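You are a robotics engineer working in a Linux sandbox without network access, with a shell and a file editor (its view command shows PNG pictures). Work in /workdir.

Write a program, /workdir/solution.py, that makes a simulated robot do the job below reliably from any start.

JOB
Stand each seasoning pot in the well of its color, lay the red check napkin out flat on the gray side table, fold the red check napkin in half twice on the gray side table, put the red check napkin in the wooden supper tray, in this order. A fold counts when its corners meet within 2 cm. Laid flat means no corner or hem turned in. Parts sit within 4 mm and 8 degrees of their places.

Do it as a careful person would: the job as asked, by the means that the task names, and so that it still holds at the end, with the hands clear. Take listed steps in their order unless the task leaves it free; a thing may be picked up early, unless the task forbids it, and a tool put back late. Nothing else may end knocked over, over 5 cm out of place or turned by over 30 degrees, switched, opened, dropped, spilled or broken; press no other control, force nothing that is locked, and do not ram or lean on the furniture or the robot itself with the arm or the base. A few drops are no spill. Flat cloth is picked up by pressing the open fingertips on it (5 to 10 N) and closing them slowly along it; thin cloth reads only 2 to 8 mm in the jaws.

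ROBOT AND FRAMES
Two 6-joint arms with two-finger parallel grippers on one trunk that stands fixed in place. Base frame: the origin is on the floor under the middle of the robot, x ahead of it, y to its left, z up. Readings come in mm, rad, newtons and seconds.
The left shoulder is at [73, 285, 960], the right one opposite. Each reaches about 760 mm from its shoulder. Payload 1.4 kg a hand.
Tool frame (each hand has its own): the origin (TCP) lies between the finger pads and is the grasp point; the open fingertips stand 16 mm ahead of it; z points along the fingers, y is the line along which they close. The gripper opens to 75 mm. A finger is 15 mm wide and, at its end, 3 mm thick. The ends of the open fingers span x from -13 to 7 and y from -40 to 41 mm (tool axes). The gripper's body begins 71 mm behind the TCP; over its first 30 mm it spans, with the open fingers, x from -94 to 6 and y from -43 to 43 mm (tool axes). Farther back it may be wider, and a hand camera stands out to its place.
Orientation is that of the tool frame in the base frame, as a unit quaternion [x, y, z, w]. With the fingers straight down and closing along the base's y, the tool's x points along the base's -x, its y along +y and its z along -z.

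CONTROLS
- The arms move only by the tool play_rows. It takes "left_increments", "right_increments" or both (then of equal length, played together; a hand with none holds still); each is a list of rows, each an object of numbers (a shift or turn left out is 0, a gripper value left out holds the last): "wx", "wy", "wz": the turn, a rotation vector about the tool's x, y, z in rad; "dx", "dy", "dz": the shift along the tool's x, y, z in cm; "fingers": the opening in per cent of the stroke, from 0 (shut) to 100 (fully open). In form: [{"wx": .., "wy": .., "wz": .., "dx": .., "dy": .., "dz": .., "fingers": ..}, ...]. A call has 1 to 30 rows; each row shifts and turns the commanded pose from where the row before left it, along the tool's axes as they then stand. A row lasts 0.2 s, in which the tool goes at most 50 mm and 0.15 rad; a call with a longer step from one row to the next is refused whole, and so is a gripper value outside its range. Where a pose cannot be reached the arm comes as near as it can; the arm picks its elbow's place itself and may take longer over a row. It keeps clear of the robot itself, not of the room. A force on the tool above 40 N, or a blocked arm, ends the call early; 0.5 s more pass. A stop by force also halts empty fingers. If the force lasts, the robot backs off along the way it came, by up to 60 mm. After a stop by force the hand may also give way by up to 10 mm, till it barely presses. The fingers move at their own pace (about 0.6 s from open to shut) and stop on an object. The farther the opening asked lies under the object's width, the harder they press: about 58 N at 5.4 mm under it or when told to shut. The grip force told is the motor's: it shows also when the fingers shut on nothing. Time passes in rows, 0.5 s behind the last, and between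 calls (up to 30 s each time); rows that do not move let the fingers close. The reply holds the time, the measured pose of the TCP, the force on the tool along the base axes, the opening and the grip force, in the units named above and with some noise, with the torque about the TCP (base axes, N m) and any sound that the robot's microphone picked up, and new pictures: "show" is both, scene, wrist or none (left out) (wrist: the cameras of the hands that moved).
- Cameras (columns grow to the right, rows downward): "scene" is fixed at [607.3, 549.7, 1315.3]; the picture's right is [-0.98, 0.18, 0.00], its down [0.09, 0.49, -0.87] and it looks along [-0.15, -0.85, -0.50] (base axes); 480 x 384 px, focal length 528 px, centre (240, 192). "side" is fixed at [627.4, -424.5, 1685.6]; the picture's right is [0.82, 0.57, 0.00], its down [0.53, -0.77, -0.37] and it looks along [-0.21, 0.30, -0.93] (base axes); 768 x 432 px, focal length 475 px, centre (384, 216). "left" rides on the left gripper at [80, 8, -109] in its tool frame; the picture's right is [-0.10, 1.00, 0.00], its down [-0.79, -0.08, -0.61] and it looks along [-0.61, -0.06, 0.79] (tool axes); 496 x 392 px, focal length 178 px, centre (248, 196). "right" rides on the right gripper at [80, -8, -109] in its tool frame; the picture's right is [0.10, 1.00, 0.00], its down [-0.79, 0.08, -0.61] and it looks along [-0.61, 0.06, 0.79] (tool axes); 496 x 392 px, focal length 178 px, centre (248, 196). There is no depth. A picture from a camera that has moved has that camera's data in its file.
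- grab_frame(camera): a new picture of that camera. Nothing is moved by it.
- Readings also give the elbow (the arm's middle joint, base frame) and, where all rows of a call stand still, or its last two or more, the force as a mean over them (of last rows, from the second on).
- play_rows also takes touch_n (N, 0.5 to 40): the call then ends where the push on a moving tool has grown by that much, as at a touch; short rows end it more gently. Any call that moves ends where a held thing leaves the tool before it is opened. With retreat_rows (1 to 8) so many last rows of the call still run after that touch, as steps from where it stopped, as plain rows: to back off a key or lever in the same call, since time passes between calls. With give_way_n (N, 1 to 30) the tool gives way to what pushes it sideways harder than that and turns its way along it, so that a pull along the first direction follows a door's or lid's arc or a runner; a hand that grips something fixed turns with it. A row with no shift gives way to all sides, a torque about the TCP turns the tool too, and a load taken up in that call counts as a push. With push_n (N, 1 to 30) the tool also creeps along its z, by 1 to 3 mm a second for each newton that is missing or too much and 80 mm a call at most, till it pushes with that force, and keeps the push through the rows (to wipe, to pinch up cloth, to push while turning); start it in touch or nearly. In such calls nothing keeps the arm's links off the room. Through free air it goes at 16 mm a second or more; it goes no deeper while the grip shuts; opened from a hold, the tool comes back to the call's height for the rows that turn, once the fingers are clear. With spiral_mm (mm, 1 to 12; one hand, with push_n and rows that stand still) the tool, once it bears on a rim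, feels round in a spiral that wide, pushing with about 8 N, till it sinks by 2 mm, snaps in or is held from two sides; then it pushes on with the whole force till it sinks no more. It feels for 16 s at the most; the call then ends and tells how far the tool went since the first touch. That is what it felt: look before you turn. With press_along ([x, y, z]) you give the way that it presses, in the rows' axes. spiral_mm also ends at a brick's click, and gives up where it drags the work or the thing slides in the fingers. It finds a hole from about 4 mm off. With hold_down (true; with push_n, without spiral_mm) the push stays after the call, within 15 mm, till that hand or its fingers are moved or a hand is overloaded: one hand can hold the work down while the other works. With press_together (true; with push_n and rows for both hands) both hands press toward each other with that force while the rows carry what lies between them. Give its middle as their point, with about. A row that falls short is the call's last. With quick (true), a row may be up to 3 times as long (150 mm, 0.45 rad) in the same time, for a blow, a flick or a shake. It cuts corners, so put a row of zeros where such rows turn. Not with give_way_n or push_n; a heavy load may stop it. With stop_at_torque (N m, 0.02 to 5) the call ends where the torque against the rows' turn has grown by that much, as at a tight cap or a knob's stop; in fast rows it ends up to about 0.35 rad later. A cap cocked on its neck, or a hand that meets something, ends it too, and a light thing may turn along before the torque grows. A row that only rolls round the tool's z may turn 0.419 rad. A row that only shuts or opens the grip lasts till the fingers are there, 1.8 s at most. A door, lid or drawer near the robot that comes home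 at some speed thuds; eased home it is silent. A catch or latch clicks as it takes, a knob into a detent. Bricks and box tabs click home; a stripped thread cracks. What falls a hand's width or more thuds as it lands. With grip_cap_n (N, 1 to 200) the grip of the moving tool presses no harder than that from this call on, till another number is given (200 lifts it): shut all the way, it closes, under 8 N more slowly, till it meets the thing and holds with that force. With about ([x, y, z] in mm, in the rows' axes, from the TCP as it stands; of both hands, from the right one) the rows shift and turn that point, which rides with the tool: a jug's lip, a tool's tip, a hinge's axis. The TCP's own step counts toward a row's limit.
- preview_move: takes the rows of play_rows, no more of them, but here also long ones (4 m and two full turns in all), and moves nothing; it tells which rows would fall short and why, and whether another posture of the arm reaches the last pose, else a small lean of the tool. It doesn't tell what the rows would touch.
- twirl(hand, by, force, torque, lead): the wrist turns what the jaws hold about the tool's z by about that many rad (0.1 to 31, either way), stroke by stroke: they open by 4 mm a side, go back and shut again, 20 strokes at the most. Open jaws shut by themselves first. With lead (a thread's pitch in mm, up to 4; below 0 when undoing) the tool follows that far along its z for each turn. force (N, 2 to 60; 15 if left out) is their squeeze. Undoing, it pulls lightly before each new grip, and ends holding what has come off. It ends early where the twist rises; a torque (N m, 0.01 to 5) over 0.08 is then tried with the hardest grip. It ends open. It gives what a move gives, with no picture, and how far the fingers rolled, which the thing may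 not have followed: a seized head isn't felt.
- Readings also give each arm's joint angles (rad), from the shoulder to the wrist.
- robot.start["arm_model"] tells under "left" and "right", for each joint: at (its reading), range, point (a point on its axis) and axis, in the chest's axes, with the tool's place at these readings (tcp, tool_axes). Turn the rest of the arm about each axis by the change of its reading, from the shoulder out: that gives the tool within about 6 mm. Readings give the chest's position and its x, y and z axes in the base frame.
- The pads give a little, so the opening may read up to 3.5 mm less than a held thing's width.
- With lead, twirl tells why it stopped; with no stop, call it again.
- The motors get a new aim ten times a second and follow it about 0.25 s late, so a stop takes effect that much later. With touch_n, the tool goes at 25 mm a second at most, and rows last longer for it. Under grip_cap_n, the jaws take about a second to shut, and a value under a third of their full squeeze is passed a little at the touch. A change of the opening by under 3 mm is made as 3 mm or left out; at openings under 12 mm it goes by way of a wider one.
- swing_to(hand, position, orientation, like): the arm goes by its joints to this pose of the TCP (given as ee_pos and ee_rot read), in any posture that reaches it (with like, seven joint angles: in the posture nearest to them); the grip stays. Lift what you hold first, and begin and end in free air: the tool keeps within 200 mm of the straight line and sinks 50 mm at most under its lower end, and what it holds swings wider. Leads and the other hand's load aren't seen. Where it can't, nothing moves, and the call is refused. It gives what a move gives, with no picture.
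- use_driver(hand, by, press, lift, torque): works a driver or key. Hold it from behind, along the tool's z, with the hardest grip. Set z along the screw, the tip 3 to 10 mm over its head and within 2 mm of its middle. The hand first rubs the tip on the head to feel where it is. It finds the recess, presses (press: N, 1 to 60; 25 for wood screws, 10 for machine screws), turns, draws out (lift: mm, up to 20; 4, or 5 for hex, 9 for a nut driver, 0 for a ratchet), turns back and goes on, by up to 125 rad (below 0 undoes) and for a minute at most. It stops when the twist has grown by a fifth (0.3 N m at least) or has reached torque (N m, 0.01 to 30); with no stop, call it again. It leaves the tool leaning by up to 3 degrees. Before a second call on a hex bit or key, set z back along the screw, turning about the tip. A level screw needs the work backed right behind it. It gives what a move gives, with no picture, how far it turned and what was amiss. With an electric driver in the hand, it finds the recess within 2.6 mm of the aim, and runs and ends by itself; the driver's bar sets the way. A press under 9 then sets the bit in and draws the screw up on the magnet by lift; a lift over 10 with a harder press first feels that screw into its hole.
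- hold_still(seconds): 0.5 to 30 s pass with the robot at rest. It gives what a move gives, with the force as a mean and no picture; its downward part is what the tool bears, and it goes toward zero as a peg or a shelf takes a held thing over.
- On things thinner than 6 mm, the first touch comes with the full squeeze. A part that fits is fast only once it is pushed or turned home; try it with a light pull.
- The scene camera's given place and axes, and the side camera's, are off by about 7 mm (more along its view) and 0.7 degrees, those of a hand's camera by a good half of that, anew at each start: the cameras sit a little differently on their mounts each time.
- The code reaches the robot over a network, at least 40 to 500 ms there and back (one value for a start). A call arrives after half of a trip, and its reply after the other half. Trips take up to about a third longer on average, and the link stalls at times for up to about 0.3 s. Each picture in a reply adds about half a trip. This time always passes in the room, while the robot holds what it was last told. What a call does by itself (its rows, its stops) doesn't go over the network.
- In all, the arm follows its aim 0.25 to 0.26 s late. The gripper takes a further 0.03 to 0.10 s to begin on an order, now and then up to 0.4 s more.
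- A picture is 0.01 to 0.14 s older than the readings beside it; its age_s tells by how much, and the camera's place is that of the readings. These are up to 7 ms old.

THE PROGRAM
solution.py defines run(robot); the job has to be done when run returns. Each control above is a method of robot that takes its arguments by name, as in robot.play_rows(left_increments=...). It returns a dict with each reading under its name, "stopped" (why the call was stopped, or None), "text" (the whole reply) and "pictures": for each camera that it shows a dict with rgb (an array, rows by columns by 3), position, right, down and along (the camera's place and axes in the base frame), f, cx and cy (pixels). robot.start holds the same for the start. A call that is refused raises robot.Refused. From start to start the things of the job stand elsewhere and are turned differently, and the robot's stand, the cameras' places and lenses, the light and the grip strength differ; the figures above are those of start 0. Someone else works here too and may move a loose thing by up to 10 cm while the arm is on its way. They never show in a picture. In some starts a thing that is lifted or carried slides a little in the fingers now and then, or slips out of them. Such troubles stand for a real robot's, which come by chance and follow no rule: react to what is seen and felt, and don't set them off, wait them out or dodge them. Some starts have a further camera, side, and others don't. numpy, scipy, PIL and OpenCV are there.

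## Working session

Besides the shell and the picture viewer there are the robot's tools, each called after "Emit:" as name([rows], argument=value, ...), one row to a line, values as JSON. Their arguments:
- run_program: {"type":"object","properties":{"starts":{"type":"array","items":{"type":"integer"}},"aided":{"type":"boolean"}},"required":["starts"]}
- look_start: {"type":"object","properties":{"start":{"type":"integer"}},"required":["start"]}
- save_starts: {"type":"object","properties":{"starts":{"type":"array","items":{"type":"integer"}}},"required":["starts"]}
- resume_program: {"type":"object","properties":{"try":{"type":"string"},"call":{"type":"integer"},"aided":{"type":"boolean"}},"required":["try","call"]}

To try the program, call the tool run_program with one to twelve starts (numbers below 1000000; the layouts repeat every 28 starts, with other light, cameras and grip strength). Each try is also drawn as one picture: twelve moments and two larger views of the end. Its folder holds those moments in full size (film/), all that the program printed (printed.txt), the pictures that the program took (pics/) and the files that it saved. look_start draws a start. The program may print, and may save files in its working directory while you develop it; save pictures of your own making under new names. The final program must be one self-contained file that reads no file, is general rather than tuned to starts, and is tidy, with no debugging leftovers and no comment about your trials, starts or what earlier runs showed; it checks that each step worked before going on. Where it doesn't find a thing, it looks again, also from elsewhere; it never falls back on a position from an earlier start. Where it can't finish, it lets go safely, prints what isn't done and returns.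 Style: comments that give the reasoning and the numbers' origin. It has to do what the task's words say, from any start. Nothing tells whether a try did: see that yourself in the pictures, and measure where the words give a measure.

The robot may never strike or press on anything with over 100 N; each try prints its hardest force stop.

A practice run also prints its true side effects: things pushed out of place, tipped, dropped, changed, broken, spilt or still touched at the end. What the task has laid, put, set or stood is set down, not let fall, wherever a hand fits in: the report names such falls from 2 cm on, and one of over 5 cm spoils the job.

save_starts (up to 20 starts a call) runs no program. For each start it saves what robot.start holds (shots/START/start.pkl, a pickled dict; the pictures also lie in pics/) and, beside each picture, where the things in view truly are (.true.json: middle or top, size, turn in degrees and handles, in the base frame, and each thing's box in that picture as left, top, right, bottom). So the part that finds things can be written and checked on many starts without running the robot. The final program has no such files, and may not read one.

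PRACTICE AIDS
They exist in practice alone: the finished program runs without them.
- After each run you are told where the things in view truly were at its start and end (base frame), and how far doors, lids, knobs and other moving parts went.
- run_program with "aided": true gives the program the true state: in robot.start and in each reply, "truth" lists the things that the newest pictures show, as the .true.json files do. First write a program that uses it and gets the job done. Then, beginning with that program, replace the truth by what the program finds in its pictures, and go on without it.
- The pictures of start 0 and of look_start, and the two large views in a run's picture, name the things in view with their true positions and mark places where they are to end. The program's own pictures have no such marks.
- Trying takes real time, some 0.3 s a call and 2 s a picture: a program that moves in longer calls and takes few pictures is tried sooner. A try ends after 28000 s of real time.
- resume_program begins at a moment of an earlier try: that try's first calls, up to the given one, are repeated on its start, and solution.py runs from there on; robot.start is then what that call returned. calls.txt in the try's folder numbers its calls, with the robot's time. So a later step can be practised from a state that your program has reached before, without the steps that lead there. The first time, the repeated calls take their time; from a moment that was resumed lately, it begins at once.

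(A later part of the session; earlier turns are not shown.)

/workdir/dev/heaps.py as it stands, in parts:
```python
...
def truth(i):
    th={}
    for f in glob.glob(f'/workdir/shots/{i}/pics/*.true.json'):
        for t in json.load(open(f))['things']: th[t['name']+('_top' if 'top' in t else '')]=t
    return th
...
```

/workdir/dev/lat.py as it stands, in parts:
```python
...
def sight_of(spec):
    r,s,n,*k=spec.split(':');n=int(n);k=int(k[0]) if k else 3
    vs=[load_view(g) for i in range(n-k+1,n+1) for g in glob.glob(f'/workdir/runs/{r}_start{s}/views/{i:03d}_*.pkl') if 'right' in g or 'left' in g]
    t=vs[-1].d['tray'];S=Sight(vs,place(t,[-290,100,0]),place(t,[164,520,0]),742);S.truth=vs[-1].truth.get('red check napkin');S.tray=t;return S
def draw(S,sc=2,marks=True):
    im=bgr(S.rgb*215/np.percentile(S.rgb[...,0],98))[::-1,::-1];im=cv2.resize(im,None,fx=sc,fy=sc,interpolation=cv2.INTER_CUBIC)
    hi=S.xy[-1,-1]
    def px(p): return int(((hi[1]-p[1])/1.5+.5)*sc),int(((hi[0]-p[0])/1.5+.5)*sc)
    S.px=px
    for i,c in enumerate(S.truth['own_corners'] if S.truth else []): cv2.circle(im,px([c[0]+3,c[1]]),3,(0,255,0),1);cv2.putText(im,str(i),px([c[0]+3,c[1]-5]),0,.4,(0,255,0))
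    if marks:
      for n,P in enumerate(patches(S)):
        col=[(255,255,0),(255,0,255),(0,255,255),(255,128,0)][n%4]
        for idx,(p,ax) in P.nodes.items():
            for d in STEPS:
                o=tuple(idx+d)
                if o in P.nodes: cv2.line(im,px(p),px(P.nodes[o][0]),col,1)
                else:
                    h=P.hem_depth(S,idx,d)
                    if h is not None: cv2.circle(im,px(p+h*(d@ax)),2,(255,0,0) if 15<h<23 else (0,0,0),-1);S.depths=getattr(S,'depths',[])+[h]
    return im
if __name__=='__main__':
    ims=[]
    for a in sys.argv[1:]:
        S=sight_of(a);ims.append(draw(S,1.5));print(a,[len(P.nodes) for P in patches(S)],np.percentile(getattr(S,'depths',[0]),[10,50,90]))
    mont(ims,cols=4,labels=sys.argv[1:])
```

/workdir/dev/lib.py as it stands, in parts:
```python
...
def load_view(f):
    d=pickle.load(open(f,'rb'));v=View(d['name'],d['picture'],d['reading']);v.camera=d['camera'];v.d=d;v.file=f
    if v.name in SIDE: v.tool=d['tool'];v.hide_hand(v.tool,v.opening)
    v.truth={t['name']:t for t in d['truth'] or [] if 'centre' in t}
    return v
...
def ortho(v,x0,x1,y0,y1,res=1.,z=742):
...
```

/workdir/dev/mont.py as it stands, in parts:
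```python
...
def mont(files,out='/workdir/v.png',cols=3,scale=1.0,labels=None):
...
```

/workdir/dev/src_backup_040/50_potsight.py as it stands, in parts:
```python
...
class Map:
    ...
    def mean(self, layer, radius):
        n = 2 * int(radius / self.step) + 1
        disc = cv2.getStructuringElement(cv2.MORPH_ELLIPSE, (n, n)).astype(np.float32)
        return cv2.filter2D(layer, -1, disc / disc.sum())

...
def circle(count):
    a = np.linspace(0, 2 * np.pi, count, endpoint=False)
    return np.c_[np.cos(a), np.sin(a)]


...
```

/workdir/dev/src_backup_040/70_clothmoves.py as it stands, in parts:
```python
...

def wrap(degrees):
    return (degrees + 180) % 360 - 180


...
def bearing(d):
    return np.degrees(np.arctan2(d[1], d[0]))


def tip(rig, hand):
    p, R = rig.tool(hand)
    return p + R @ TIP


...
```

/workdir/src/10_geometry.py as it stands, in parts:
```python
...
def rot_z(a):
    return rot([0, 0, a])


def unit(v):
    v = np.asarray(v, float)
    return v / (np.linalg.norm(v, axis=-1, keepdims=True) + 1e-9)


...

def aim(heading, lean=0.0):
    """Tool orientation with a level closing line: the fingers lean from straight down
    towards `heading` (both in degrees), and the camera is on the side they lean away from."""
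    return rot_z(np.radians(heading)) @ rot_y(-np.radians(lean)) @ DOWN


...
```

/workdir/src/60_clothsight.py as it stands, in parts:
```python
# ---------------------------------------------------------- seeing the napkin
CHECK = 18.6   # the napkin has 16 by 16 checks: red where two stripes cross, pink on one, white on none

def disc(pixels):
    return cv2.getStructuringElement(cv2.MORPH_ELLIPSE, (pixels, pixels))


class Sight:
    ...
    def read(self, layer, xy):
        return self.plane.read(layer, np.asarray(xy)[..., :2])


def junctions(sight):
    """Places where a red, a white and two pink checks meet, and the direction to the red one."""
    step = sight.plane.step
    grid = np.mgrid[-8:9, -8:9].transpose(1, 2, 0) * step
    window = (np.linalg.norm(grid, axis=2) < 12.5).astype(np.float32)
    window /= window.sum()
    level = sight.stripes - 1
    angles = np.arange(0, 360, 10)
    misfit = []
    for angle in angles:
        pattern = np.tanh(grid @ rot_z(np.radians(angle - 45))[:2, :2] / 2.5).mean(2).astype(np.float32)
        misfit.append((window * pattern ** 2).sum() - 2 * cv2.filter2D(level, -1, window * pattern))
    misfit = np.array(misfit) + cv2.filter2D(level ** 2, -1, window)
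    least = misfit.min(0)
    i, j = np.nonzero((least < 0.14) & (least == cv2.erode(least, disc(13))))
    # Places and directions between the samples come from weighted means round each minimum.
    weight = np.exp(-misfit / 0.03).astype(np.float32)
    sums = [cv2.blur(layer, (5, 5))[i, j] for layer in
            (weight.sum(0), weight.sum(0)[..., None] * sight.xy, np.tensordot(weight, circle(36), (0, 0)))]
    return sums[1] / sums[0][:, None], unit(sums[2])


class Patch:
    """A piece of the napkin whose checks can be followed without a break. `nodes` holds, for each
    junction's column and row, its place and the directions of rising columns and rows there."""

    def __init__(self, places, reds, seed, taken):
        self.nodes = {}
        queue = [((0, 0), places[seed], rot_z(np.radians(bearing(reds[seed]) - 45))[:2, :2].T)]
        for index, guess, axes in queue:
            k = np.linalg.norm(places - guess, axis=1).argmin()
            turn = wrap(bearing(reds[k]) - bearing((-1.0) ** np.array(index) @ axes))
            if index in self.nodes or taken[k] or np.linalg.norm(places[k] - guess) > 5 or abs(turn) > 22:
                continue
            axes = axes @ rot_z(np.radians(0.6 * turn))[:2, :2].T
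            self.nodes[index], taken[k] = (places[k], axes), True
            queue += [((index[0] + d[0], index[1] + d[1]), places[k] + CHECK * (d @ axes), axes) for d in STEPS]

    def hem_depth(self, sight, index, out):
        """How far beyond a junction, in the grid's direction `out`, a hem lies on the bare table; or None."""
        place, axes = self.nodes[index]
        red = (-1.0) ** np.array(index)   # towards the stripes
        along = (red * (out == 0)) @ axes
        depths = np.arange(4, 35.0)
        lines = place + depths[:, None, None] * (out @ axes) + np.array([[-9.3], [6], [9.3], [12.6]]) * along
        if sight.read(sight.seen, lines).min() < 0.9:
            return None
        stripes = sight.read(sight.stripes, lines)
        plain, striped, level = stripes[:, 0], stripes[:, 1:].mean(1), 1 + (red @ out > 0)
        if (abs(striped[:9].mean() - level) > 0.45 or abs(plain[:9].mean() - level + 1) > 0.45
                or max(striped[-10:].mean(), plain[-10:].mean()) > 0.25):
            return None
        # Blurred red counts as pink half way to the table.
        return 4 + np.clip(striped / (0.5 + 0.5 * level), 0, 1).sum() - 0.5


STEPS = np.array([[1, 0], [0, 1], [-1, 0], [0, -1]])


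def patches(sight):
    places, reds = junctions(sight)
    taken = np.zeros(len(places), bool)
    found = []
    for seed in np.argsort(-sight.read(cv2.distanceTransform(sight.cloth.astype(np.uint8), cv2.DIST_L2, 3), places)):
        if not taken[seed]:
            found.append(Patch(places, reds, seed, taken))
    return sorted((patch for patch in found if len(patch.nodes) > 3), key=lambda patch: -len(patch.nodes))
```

```bash
cd /workdir/dev; ls ../runs/038_start2/views | tr '\n' ' '; time python3 lat.py 023:2:38:2 023:2:41:2 023:2:44:2 023:16:49:2 023:16:52:2 026:2:15:2 038:2:9:2 038:2:17:2 039:26:48 039:6:57 032:2:8:2 034:2:13:2
```

```text
001_scene.pkl 002_scene.pkl 003_scene.pkl 004_left.pkl 005_left.pkl 006_right.pkl 007_right.pkl 008_right.pkl 009_right.pkl 010_scene.pkl 011_scene.pkl 012_left.pkl 013_left.pkl 014_right.pkl 015_right.pkl 016_right.pkl 017_right.pkl 023:2:38:2 [16, 12, 5] [13.5  15.86 17.76]
023:2:41:2 [9, 7, 6, 6, 5, 4, 4, 4, 4] [11.83 14.31 16.13]
023:2:44:2 [27, 20, 20, 12, 12, 8, 8, 8, 8, 8, 8, 8, 8, 6, 4, 4, 4, 4, 4, 4, 4, 4, 4, 4, 4, 4, 4, 4, 4, 4, 4, 4, 4, 4] [14.54 16.59 19.87]
023:16:49:2 [78] [13.99 15.46 16.81]
023:16:52:2 [82, 29, 18, 17, 13, 11, 8, 8, 4, 4, 4, 4, 4] [11.34 14.8  20.58]
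026:2:15:2 [86, 13, 12, 10, 8, 8, 8, 8, 8, 8, 8, 4, 4, 4, 4, 4, 4, 4, 4, 4, 4, 4, 4, 4, 4, 4, 4, 4, 4, 4, 4, 4, 4, 4, 4, 4, 4, 4, 4, 4, 4, 4, 4, 4, 4, 4, 4, 4] [12.24 14.93 19.93]
038:2:9:2 [60, 47, 20, 16, 8, 8, 8, 8, 8, 8, 8, 8, 7, 6, 6, 4, 4, 4, 4, 4, 4, 4, 4, 4, 4, 4, 4, 4, 4, 4, 4, 4, 4, 4, 4, 4, 4, 4] [12.17 15.17 20.35]
038:2:17:2 [74, 16, 7, 6, 6, 4, 4, 4, 4, 4, 4, 4, 4, 4, 4, 4, 4, 4, 4, 4, 4] [12.22 14.74 20.89]
039:26:48 [16, 4, 4, 4, 4, 4, 4, 4, 4] [10.68 17.31 19.99]
039:6:57 [16, 7, 7, 5, 4, 4] [11.62 14.85 18.4 ]
032:2:8:2 [30, 16, 12, 8, 8, 8, 8, 8, 8, 4, 4, 4, 4, 4, 4, 4, 4, 4, 4] [12.44 16.48 20.29]
034:2:13:2 [34, 25, 4] [13.41 16.34 19.02]
real	0m10.196s
user	0m8.921s
sys	0m0.486s
```

View /workdir/v.png

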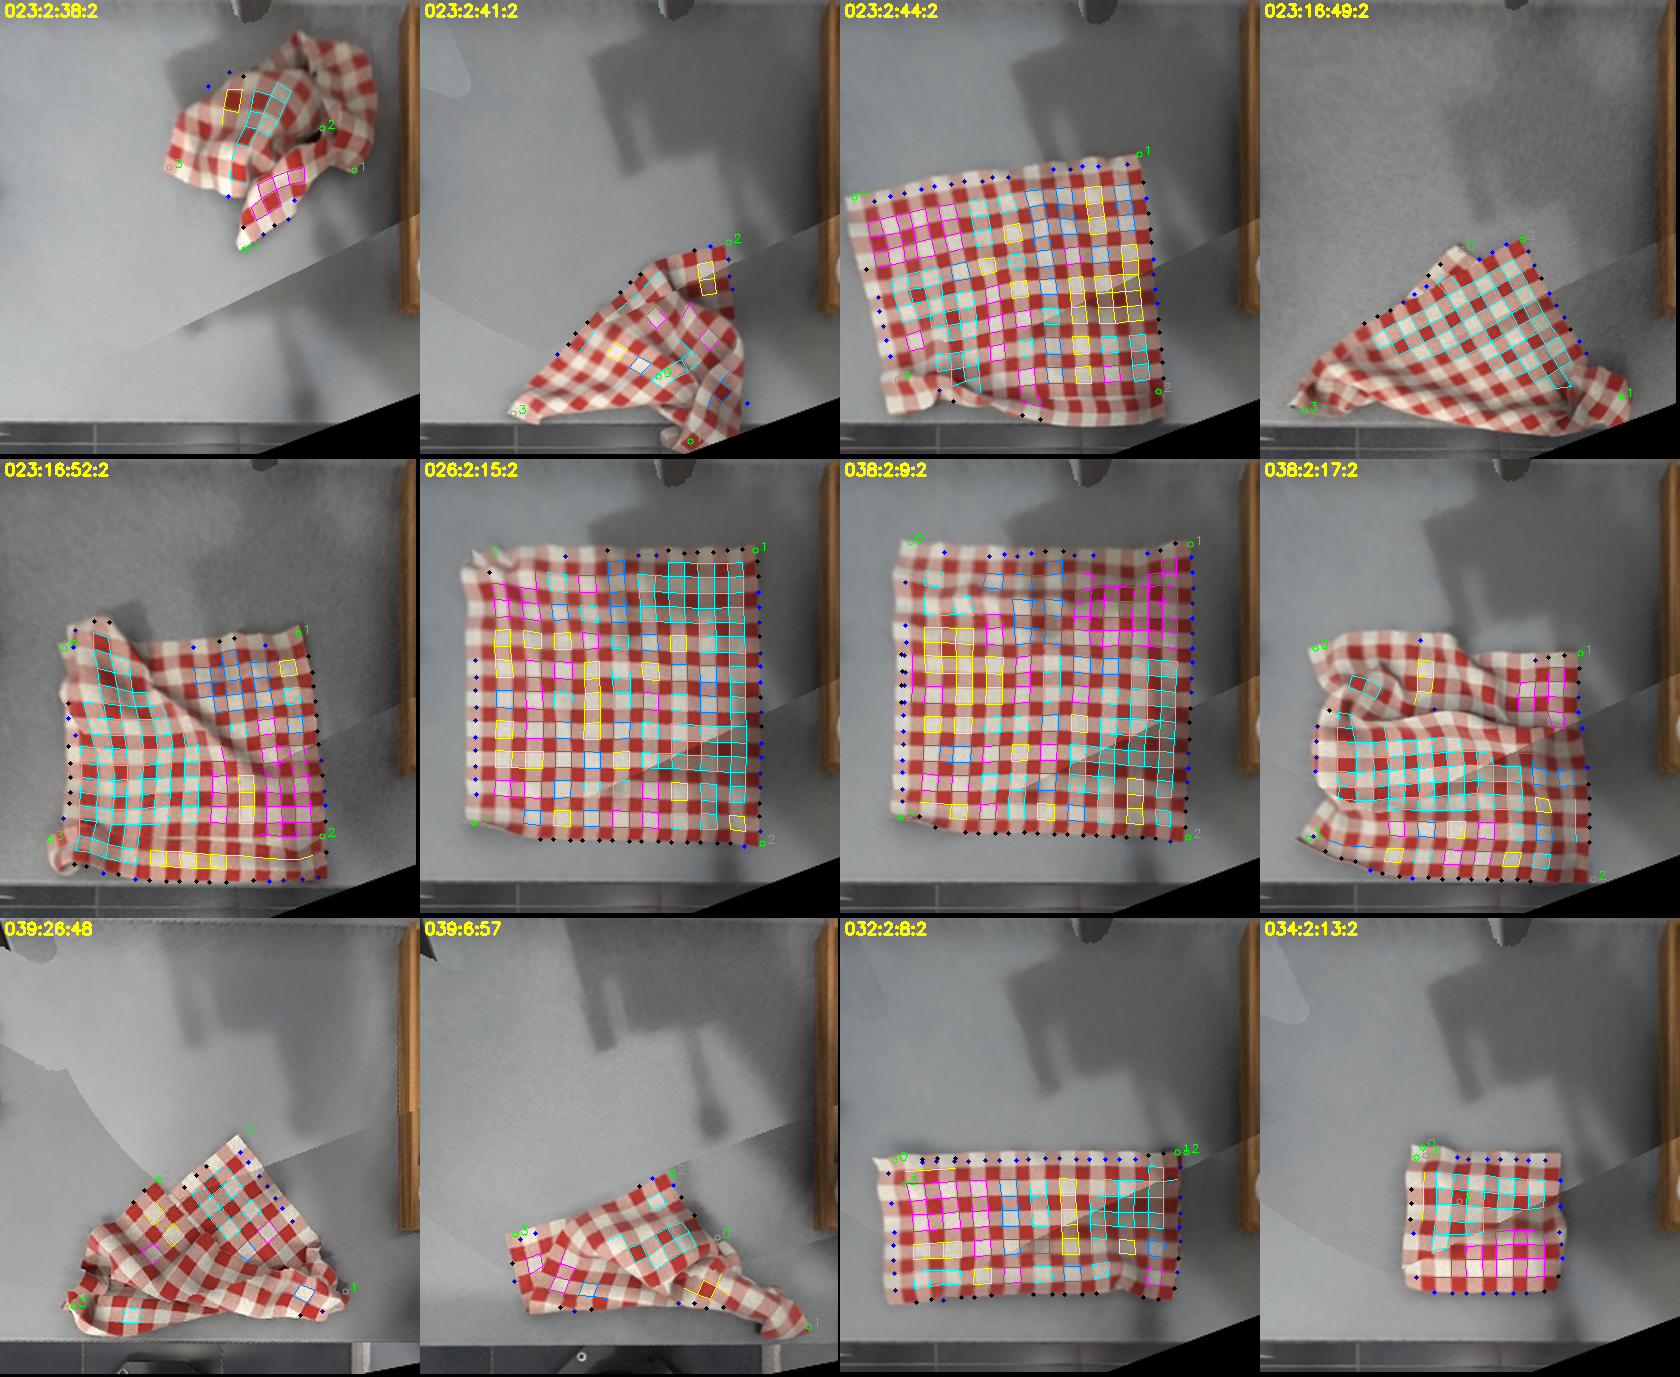

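```bash
cd /workdir/dev; cat > t26.py <<'E'
from lat import *
v=load_view('/workdir/runs/038_start2/views/008_right.pkl');c=np.array(v.truth['red check napkin']['own_corners'],float);print(c)
S=sight_of('038:2:8:1')
a,b=c[1]+[3,0,0],c[2]+[3,0,0]
for s in (0.5,1.5):
  for (p,q,o) in ((c[2],c[3],c[1]),):
    u=unit((q-p)[:2]);w=unit((o-p)[:2])
    t=np.arange(-10,110,2.)
    line=p[:2]+[3,0]+(4+s)*18.6*w+t[:,None]*u
    rgb=S.read(S.rgb,line);print(np.round(100*rgb[:,1]/rgb[:,0]).astype(int));print(rgb[:,0].astype(int))
im=ortho(v,280,480,-230,-30,.35)
im2=np.clip(cv2.resize(S.stripes[::-1,::-1],None,fx=2,fy=2)*120,0,255).astype(np.uint8)
mont([im,cv2.cvtColor(im2,cv2.COLOR_GRAY2BGR)],cols=2,labels=['',''])
E
python3 t26.py
```

```text
[[ 611.   67.  741.]
 [ 609. -213.  749.]
 [ 316. -211.  741.]
 [ 336.   77.  757.]]
[ 99 101 102 100  97  88  74  65  61  60  60  60  68  78  84  86  86  86  84  79  71  61  58  57  56  57  60  70  79  83  84  84  83  83  80  71  56  50  49  50  50  55
  67  79  83  84  84  84  82  75  63  53  52  52  52  54  61  74  82  86]
[ 61  61  60  60  61  66  74  78  79  80  80  80  83  89  93  92  93  95  96  94  91  88  89  90  91  91  92  98 105 106 106 107 107 108 109 102  94  95  97  99  98  99
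 106 117 117 117 118 118 120 115 104 100 103 104 104 102 104 115 121 122]
[101 101 101 100  94  85  80  78  76  76  77  79  84  90  93  94  93  93  92  88  83  78  77  76  76  77  81  88  92  94  94  94  94  93  89  83  78  76  76  76  77  80
  87  92  94  95  94  94  92  88  81  77  76  76  76  77  82  89  93  94]
[ 60  59  59  60  62  73  81  84  86  87  87  87  92  97  98  99 101 103 106 104 101  99  99  99  99 100 102 108 114 114 114 116 118 118 116 110 108 110 110 110 111 114
 124 131 132 132 133 134 136 131 121 118 119 120 119 117 119 130 133 133]
```

View /workdir/v.png

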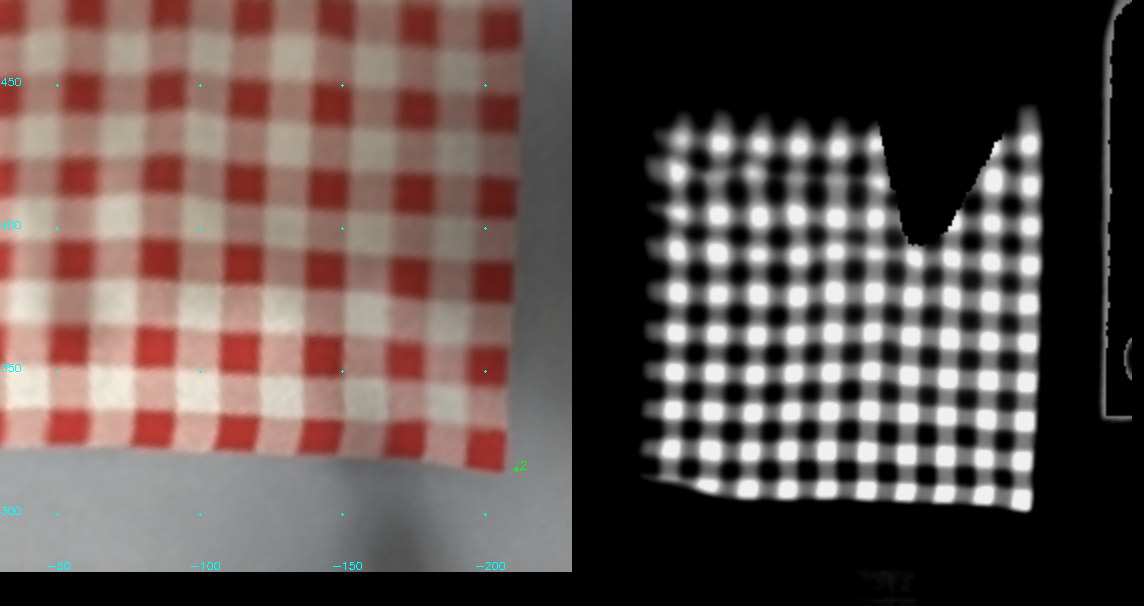

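```bash
cd /workdir; python3 - <<'E'
s=open('src/60_clothsight.py').read()
s=s.replace("CHECK = 18.6   # the napkin has 16 by 16 checks","CHECK, CHECKS = 14.8, 20   # the napkin has 20 by 20 checks")
s=s.replace("np.mgrid[-8:9, -8:9]","np.mgrid[-7:8, -7:8]").replace("< 12.5)","< 10.6)").replace("disc(13))))","disc(11))))")
s=s.replace("np.linalg.norm(places[k] - guess) > 5","np.linalg.norm(places[k] - guess) > 4.5")
s=s.replace("np.arange(4, 35.0)","np.arange(3, 28.0)").replace("np.array([[-9.3], [6], [9.3], [12.6]])","CHECK / 2 * np.array([[-1], [0.7], [1], [1.3]])")
s=s.replace("striped[:9]","striped[:7]").replace("plain[:9]","plain[:7]").replace("[-10:]","[-7:]")
s=s.replace('''        # Blurred red counts as pink half way to the table.
        return 4 + np.clip(striped / (0.5 + 0.5 * level), 0, 1).sum() - 0.5''','''        return 2.5 + np.clip(striped / striped[:7].max(), 0, 1)[3:].sum() + 3''')
open('src/60_clothsight.py','w').write(s)
E
cd dev; sed -i 's/15<h<23/11.5<h<18.5/' lat.py; python3 lat.py 023:2:38:2 023:2:41:2 023:2:44:2 023:16:49:2 023:16:52:2 026:2:15:2 038:2:9:2 038:2:17:2 039:26:48 039:6:57 032:2:8:2 034:2:13:2
```

```text
023:2:38:2 [18, 15, 14, 8, 7, 6, 4] [11.3  13.2  16.02]
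023:2:41:2 [77, 12, 11, 4] [ 9.11 12.7  15.32]
023:2:44:2 [285, 11] [10.29 13.01 14.45]
023:16:49:2 [121, 13, 8, 4, 4] [ 8.25 13.5  15.69]
023:16:52:2 [250, 4] [11.26 13.39 14.91]
026:2:15:2 [353] [10.31 12.88 14.7 ]
038:2:9:2 [360] [10.22 12.77 14.98]
038:2:17:2 [259] [10.86 13.4  14.61]
039:26:48 [99, 13, 4] [10.58 13.04 14.45]
039:6:57 [38, 24, 12, 7] [10.34 12.89 16.37]
032:2:8:2 [173] [11.43 12.93 15.05]
034:2:13:2 [87] [11.06 13.42 15.47]
```

View /workdir/v.png

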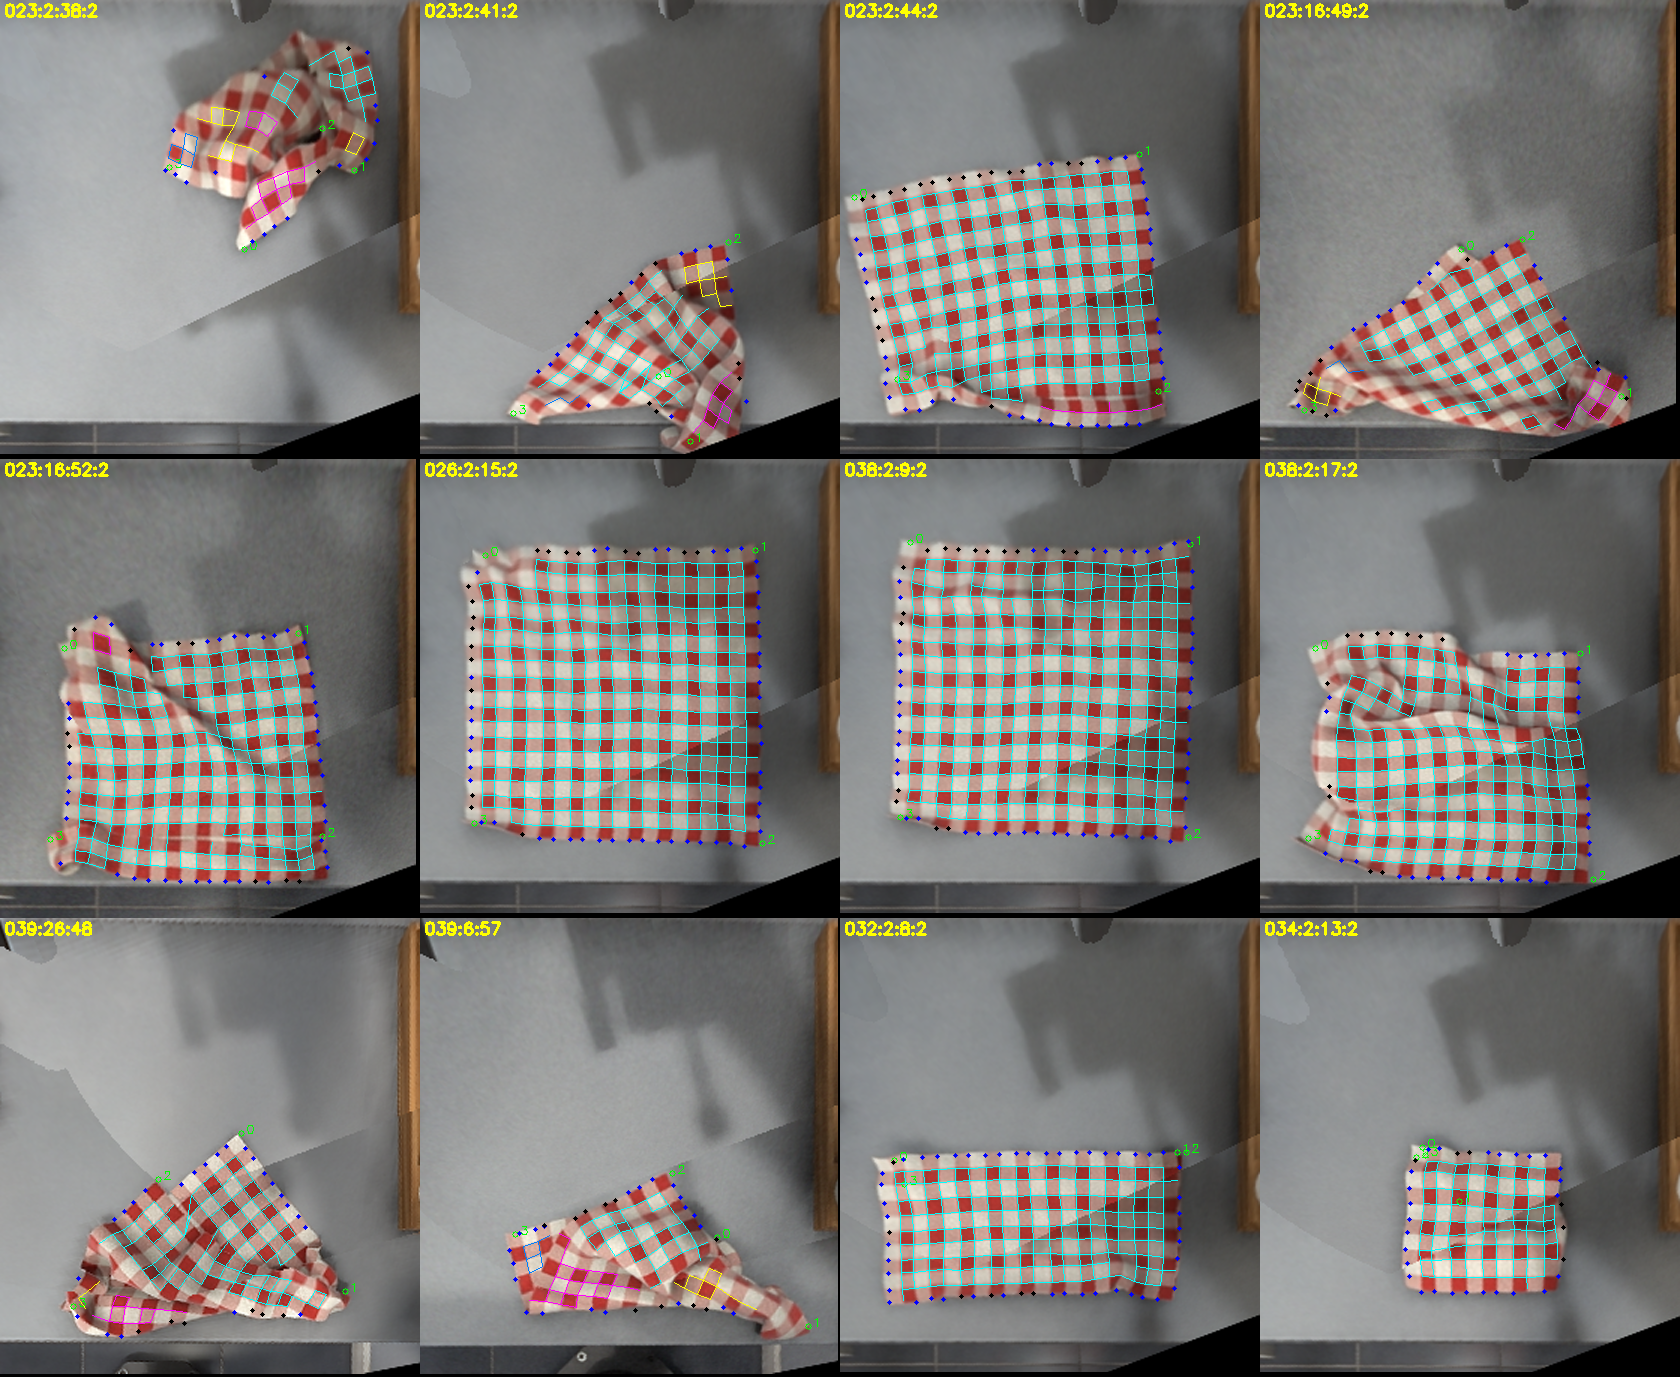

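```bash
cd /workdir; python3 - <<'E'
s=open('src/60_clothsight.py').read()
s=s.replace('''    return sums[1] / sums[0][:, None], unit(sums[2])
''','''    places, reds = sums[1] / sums[0][:, None], unit(sums[2])
    # At a hem the table passes for a white check, but not for a pink one.
    across = 8 * reds[:, ::-1] * [-1, 1]
    true = np.minimum(sight.read(sight.stripes, places + across), sight.read(sight.stripes, places - across)) > 0.45
    return places[true], reds[true]
''')
s=s.replace("return 2.5 + np.clip(striped / striped[:7].max(), 0, 1)[3:].sum() + 3","return depths[3] + (striped[3:] > 0.4 * striped[2:7].mean()).sum() - 0.5")
open('src/60_clothsight.py','w').write(s)
E
cd dev; python3 - <<'E'
s=open('lat.py').read()
s=s.replace("S=sight_of(a);ims.append(draw(S,1.5))","S=sight_of(a);im=draw(S,2);x,y=S.px(S.points.mean(0));im=np.pad(im,((220,220),(220,220),(0,0)))[y+50:y+390,x+10:x+430] if S.area<3e4 else cv2.resize(im,(420,454));ims.append(im)")
open('lat.py','w').write(s)
E
python3 lat.py 039:25:44 039:26:44 039:6:53 039:24:36 039:14:36 039:8:36 039:22:44 023:2:35:2 039:26:48 039:6:57 023:16:49:2 023:2:41:2
```

```text
039:25:44 [9, 8, 4] [16.5 18.  20.9]
039:26:44 [26, 7] [10.5 11.5 17.7]
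039:6:53 [23, 12, 7, 4] [10.8 15.  17.2]
039:24:36 [10, 5, 5] [15.6 16.  16.4]
039:14:36 [11, 9, 7, 4] [10.5 15.5 20.3]
039:8:36 [15, 8] [ 7.5 16.5 17. ]
039:22:44 [19, 11, 10, 10] [10.5 14.5 19.5]
023:2:35:2 [12, 7, 7, 5, 4] [ 8.3 14.5 16.3]
039:26:48 [99, 13, 4] [13.3 14.5 15.7]
039:6:57 [38, 22, 12, 7] [11.5 14.5 17.1]
023:16:49:2 [112, 12, 8, 4, 4] [10.5 14.5 16.5]
023:2:41:2 [77, 12, 9, 4] [10.  13.5 15.5]
```

View /workdir/v.png

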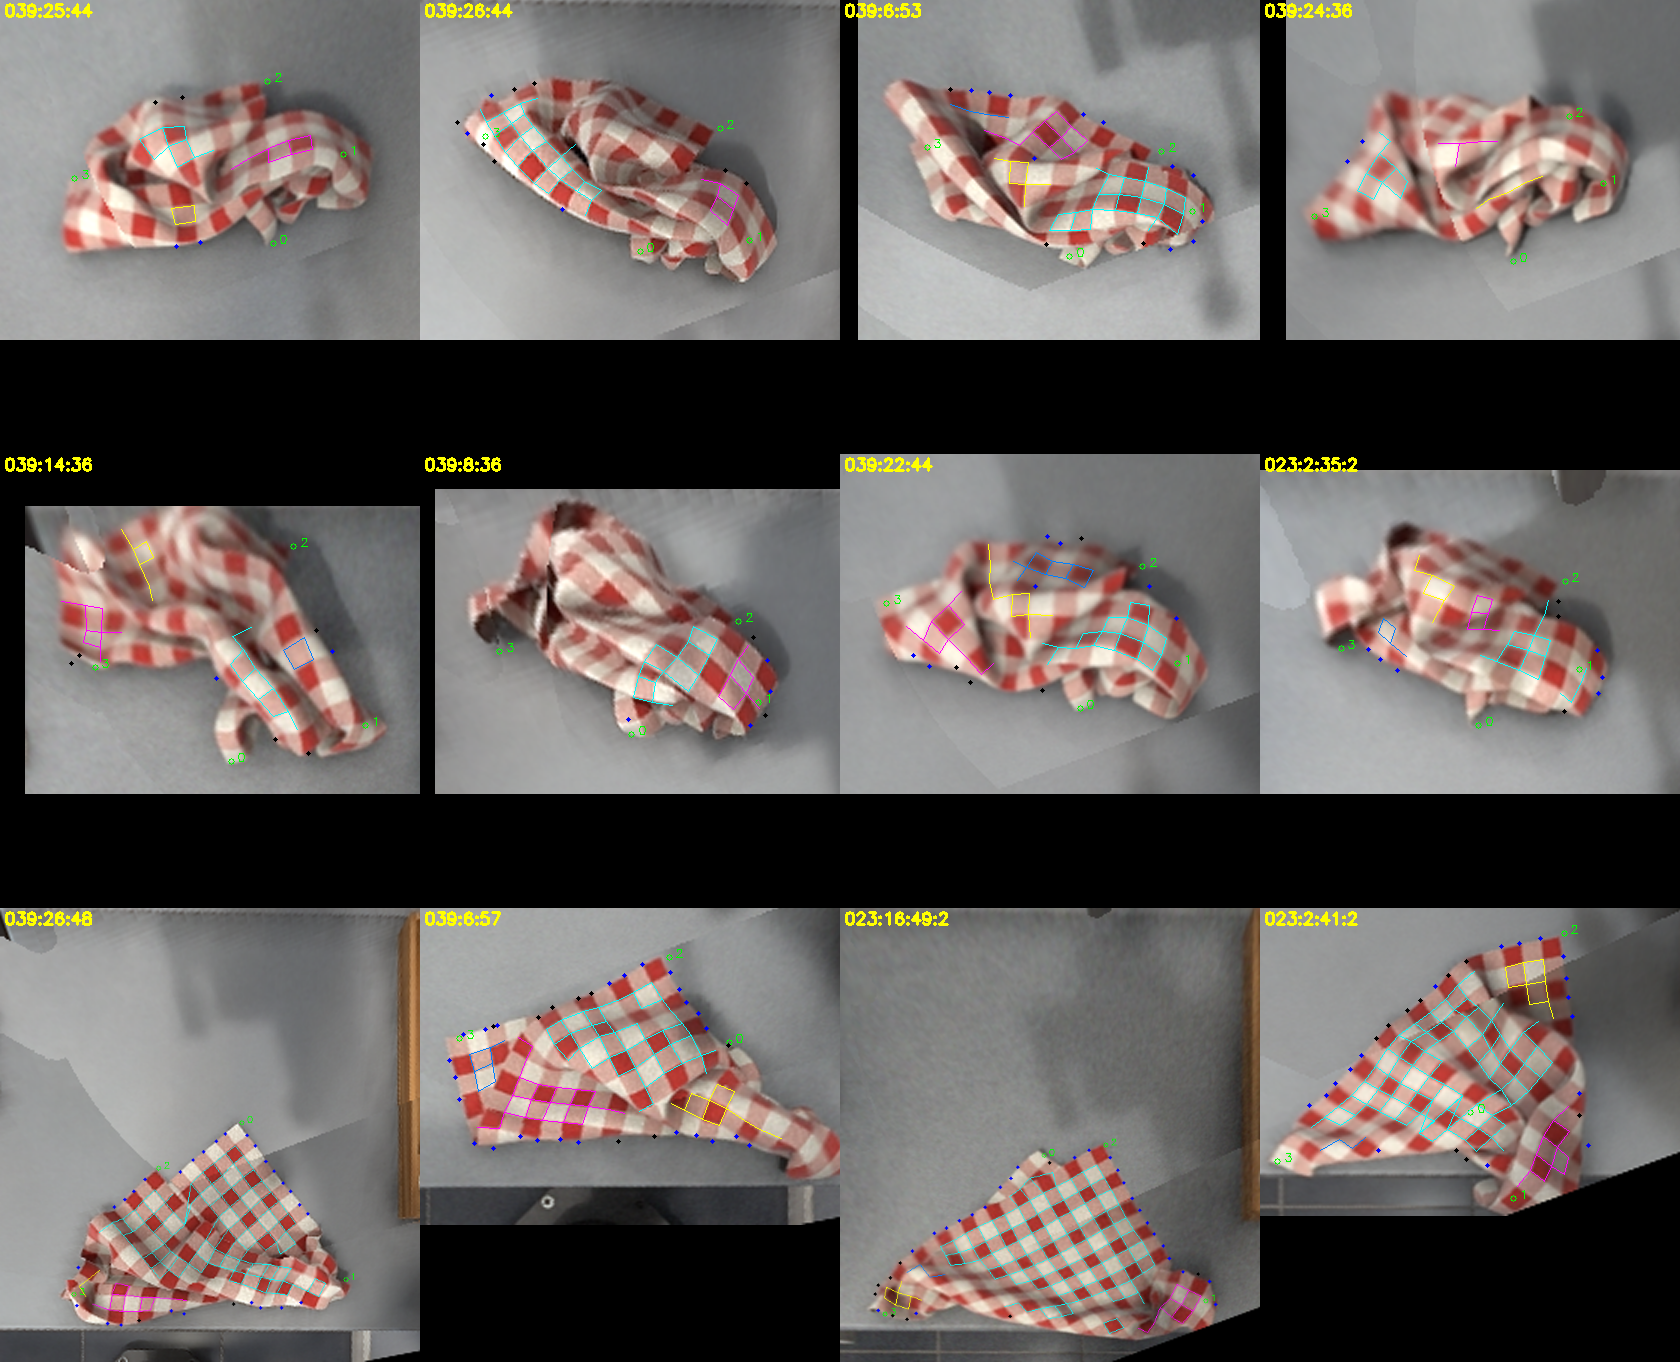

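```bash
cd /workdir; python3 - <<'E'
s=open('src/60_clothsight.py').read()
a=s.index('class Patch:')
s=s[:a]+'''STEPS = np.array([[1, 0], [0, 1], [-1, 0], [0, -1]])


def linked(places, reds):
    """Which junctions are neighbours. Only the sides of whole checks count, so that a link
    does not jump from one layer of cloth to another that happens to lie alike."""
    way = places[None] - places[:, None]
    along = unit(way)
    slant = (along * reds[:, None]).sum(2)
    mirrored = reds[:, None] - 2 * slant[..., None] * along   # a neighbour's red check is the mirror image
    links = ((abs(np.linalg.norm(way, axis=2) - CHECK) < 4.5) & (abs(abs(slant) - 0.69) < 0.23)
             & ((mirrored * reds[None]).sum(2) > 0.9))
    links = (links & links.T).astype(np.float32)
    diagonal = (links @ links == 2) & ~np.eye(len(places), dtype=bool)
    return (links > 0) & (diagonal.astype(np.float32) @ links > 0)


class Patch:
    """A piece of the napkin whose checks can be followed without a break. `nodes` holds, for each
    junction's column and row, its place and the directions of rising columns and rows there.
    `hems` holds, for each of the STEPS, the junctions in the last line before a hem."""

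    def __init__(self, sight, places, reds, links, seed, taken):
        self.nodes = {}
        queue = [((0, 0), seed)]
        for index, k in queue:
            if index not in self.nodes and not taken[k]:
                axes = rot_z(np.radians(bearing(reds[k]) - bearing((-1.0) ** np.array(index))))[:2, :2].T
                self.nodes[index], taken[k] = (places[k], axes), True
                queue += [(tuple(index + STEPS[(STEPS @ axes @ (places[j] - places[k])).argmax()]), j)
                          for j in np.flatnonzero(links[k])]
        self.hems = []
        for out in STEPS:
            last = [index for index in self.nodes if tuple(index + out) not in self.nodes
                    and abs(self.hem_depth(sight, index, out) - CHECK) < 4.5]
            lines = [out @ index for index in last]
            self.hems.append([index for index in last if out @ index == max(lines, key=lines.count)])

    def hem_depth(self, sight, index, out):
        """How far beyond a junction, in the grid's direction `out`, the checks end on the bare table; or 0."""
        place, axes = self.nodes[index]
        red = (-1.0) ** np.array(index)   # towards the stripes
        along = (red * (out == 0)) @ axes
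        depths = np.arange(3, 28.0)
        lines = place + depths[:, None, None] * (out @ axes) + CHECK / 2 * np.array([[-1], [0.7], [1], [1.3]]) * along
        stripes = sight.read(sight.stripes, lines)
        plain, striped, level = stripes[:, 0], stripes[:, 1:].mean(1), 1 + (red @ out > 0)
        if (sight.read(sight.seen, lines).min() < 0.9 or max(striped[-7:].mean(), plain[-7:].mean()) > 0.25
                or abs(striped[:7].mean() - level) > 0.5 or abs(plain[:7].mean() - level + 1) > 0.45):
            return 0
        return depths[3] + (striped[3:] > 0.4 * striped[2:7].mean()).sum() - 0.5


def patches(sight):
    """All patches, the largest first."""
    places, reds = junctions(sight)
    links = linked(places, reds)
    taken = ~links.any(1)
    found = [Patch(sight, places, reds, links, seed, taken) for seed in np.argsort(-links.sum(1)) if not taken[seed]]
    return sorted(found, key=lambda patch: -len(patch.nodes))
'''
open('src/60_clothsight.py','w').write(s)
s=open('src/70_clothmoves.py').read()
a=s.index('def wrap('); b=s.index('def tip(rig')
helpers=s[a:b]; s=s[:a]+s[b:]
g=open('src/10_geometry.py').read()
g=g.replace('def aim(heading',helpers+'def aim(heading',1)
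open('src/10_geometry.py','w').write(g)
open('src/70_clothmoves.py','w').write(s)
s=open('dev/lat.py').read()
s=s.replace('''                else:
                    h=P.hem_depth(S,idx,d)
                    if h is not None: cv2.circle(im,px(p+h*(d@ax)),2,(255,0,0) if 11.5<h<18.5 else (0,0,0),-1);S.depths=getattr(S,'depths',[])+[h]
''','''        for d,H in zip(STEPS,P.hems):
            for idx in H: p,ax=P.nodes[idx];cv2.circle(im,px(p+CHECK*(d@ax)),2,(255,0,0),-1)
''').replace(",np.percentile(getattr(S,'depths',[0]),[10,50,90]))",",[len(h) for h in patches(S)[0].hems] if patches(S) else '')")
open('dev/lat.py','w').write(s)
E
cd dev; time python3 lat.py 023:2:44:2 023:16:52:2 026:2:15:2 038:2:9:2 038:2:17:2 032:2:8:2 034:2:13:2 039:22:44 039:26:48 039:6:57 023:16:49:2 023:2:41:2
```

```text
023:2:44:2 [273, 4] [1, 15, 19, 10]
023:16:52:2 [235, 4] [11, 7, 16, 16]
026:2:15:2 [351] [15, 16, 16, 19]
038:2:9:2 [350] [17, 19, 17, 17]
038:2:17:2 [192, 30, 20, 4] [3, 13, 8, 0]
032:2:8:2 [169] [19, 9, 17, 9]
034:2:13:2 [82, 4] [4, 9, 7, 7]
039:22:44 [11, 6, 4] [0, 0, 0, 1]
039:26:48 [62, 16, 6, 4] [8, 5, 0, 0]
039:6:57 [28, 15, 8, 4, 4] [3, 0, 0, 2]
023:16:49:2 [98, 8, 6, 4, 4] [0, 0, 9, 7]
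023:2:41:2 [38, 36, 8] [1, 1, 0, 4]
real	0m21.847s
user	0m17.521s
sys	0m0.935s
```

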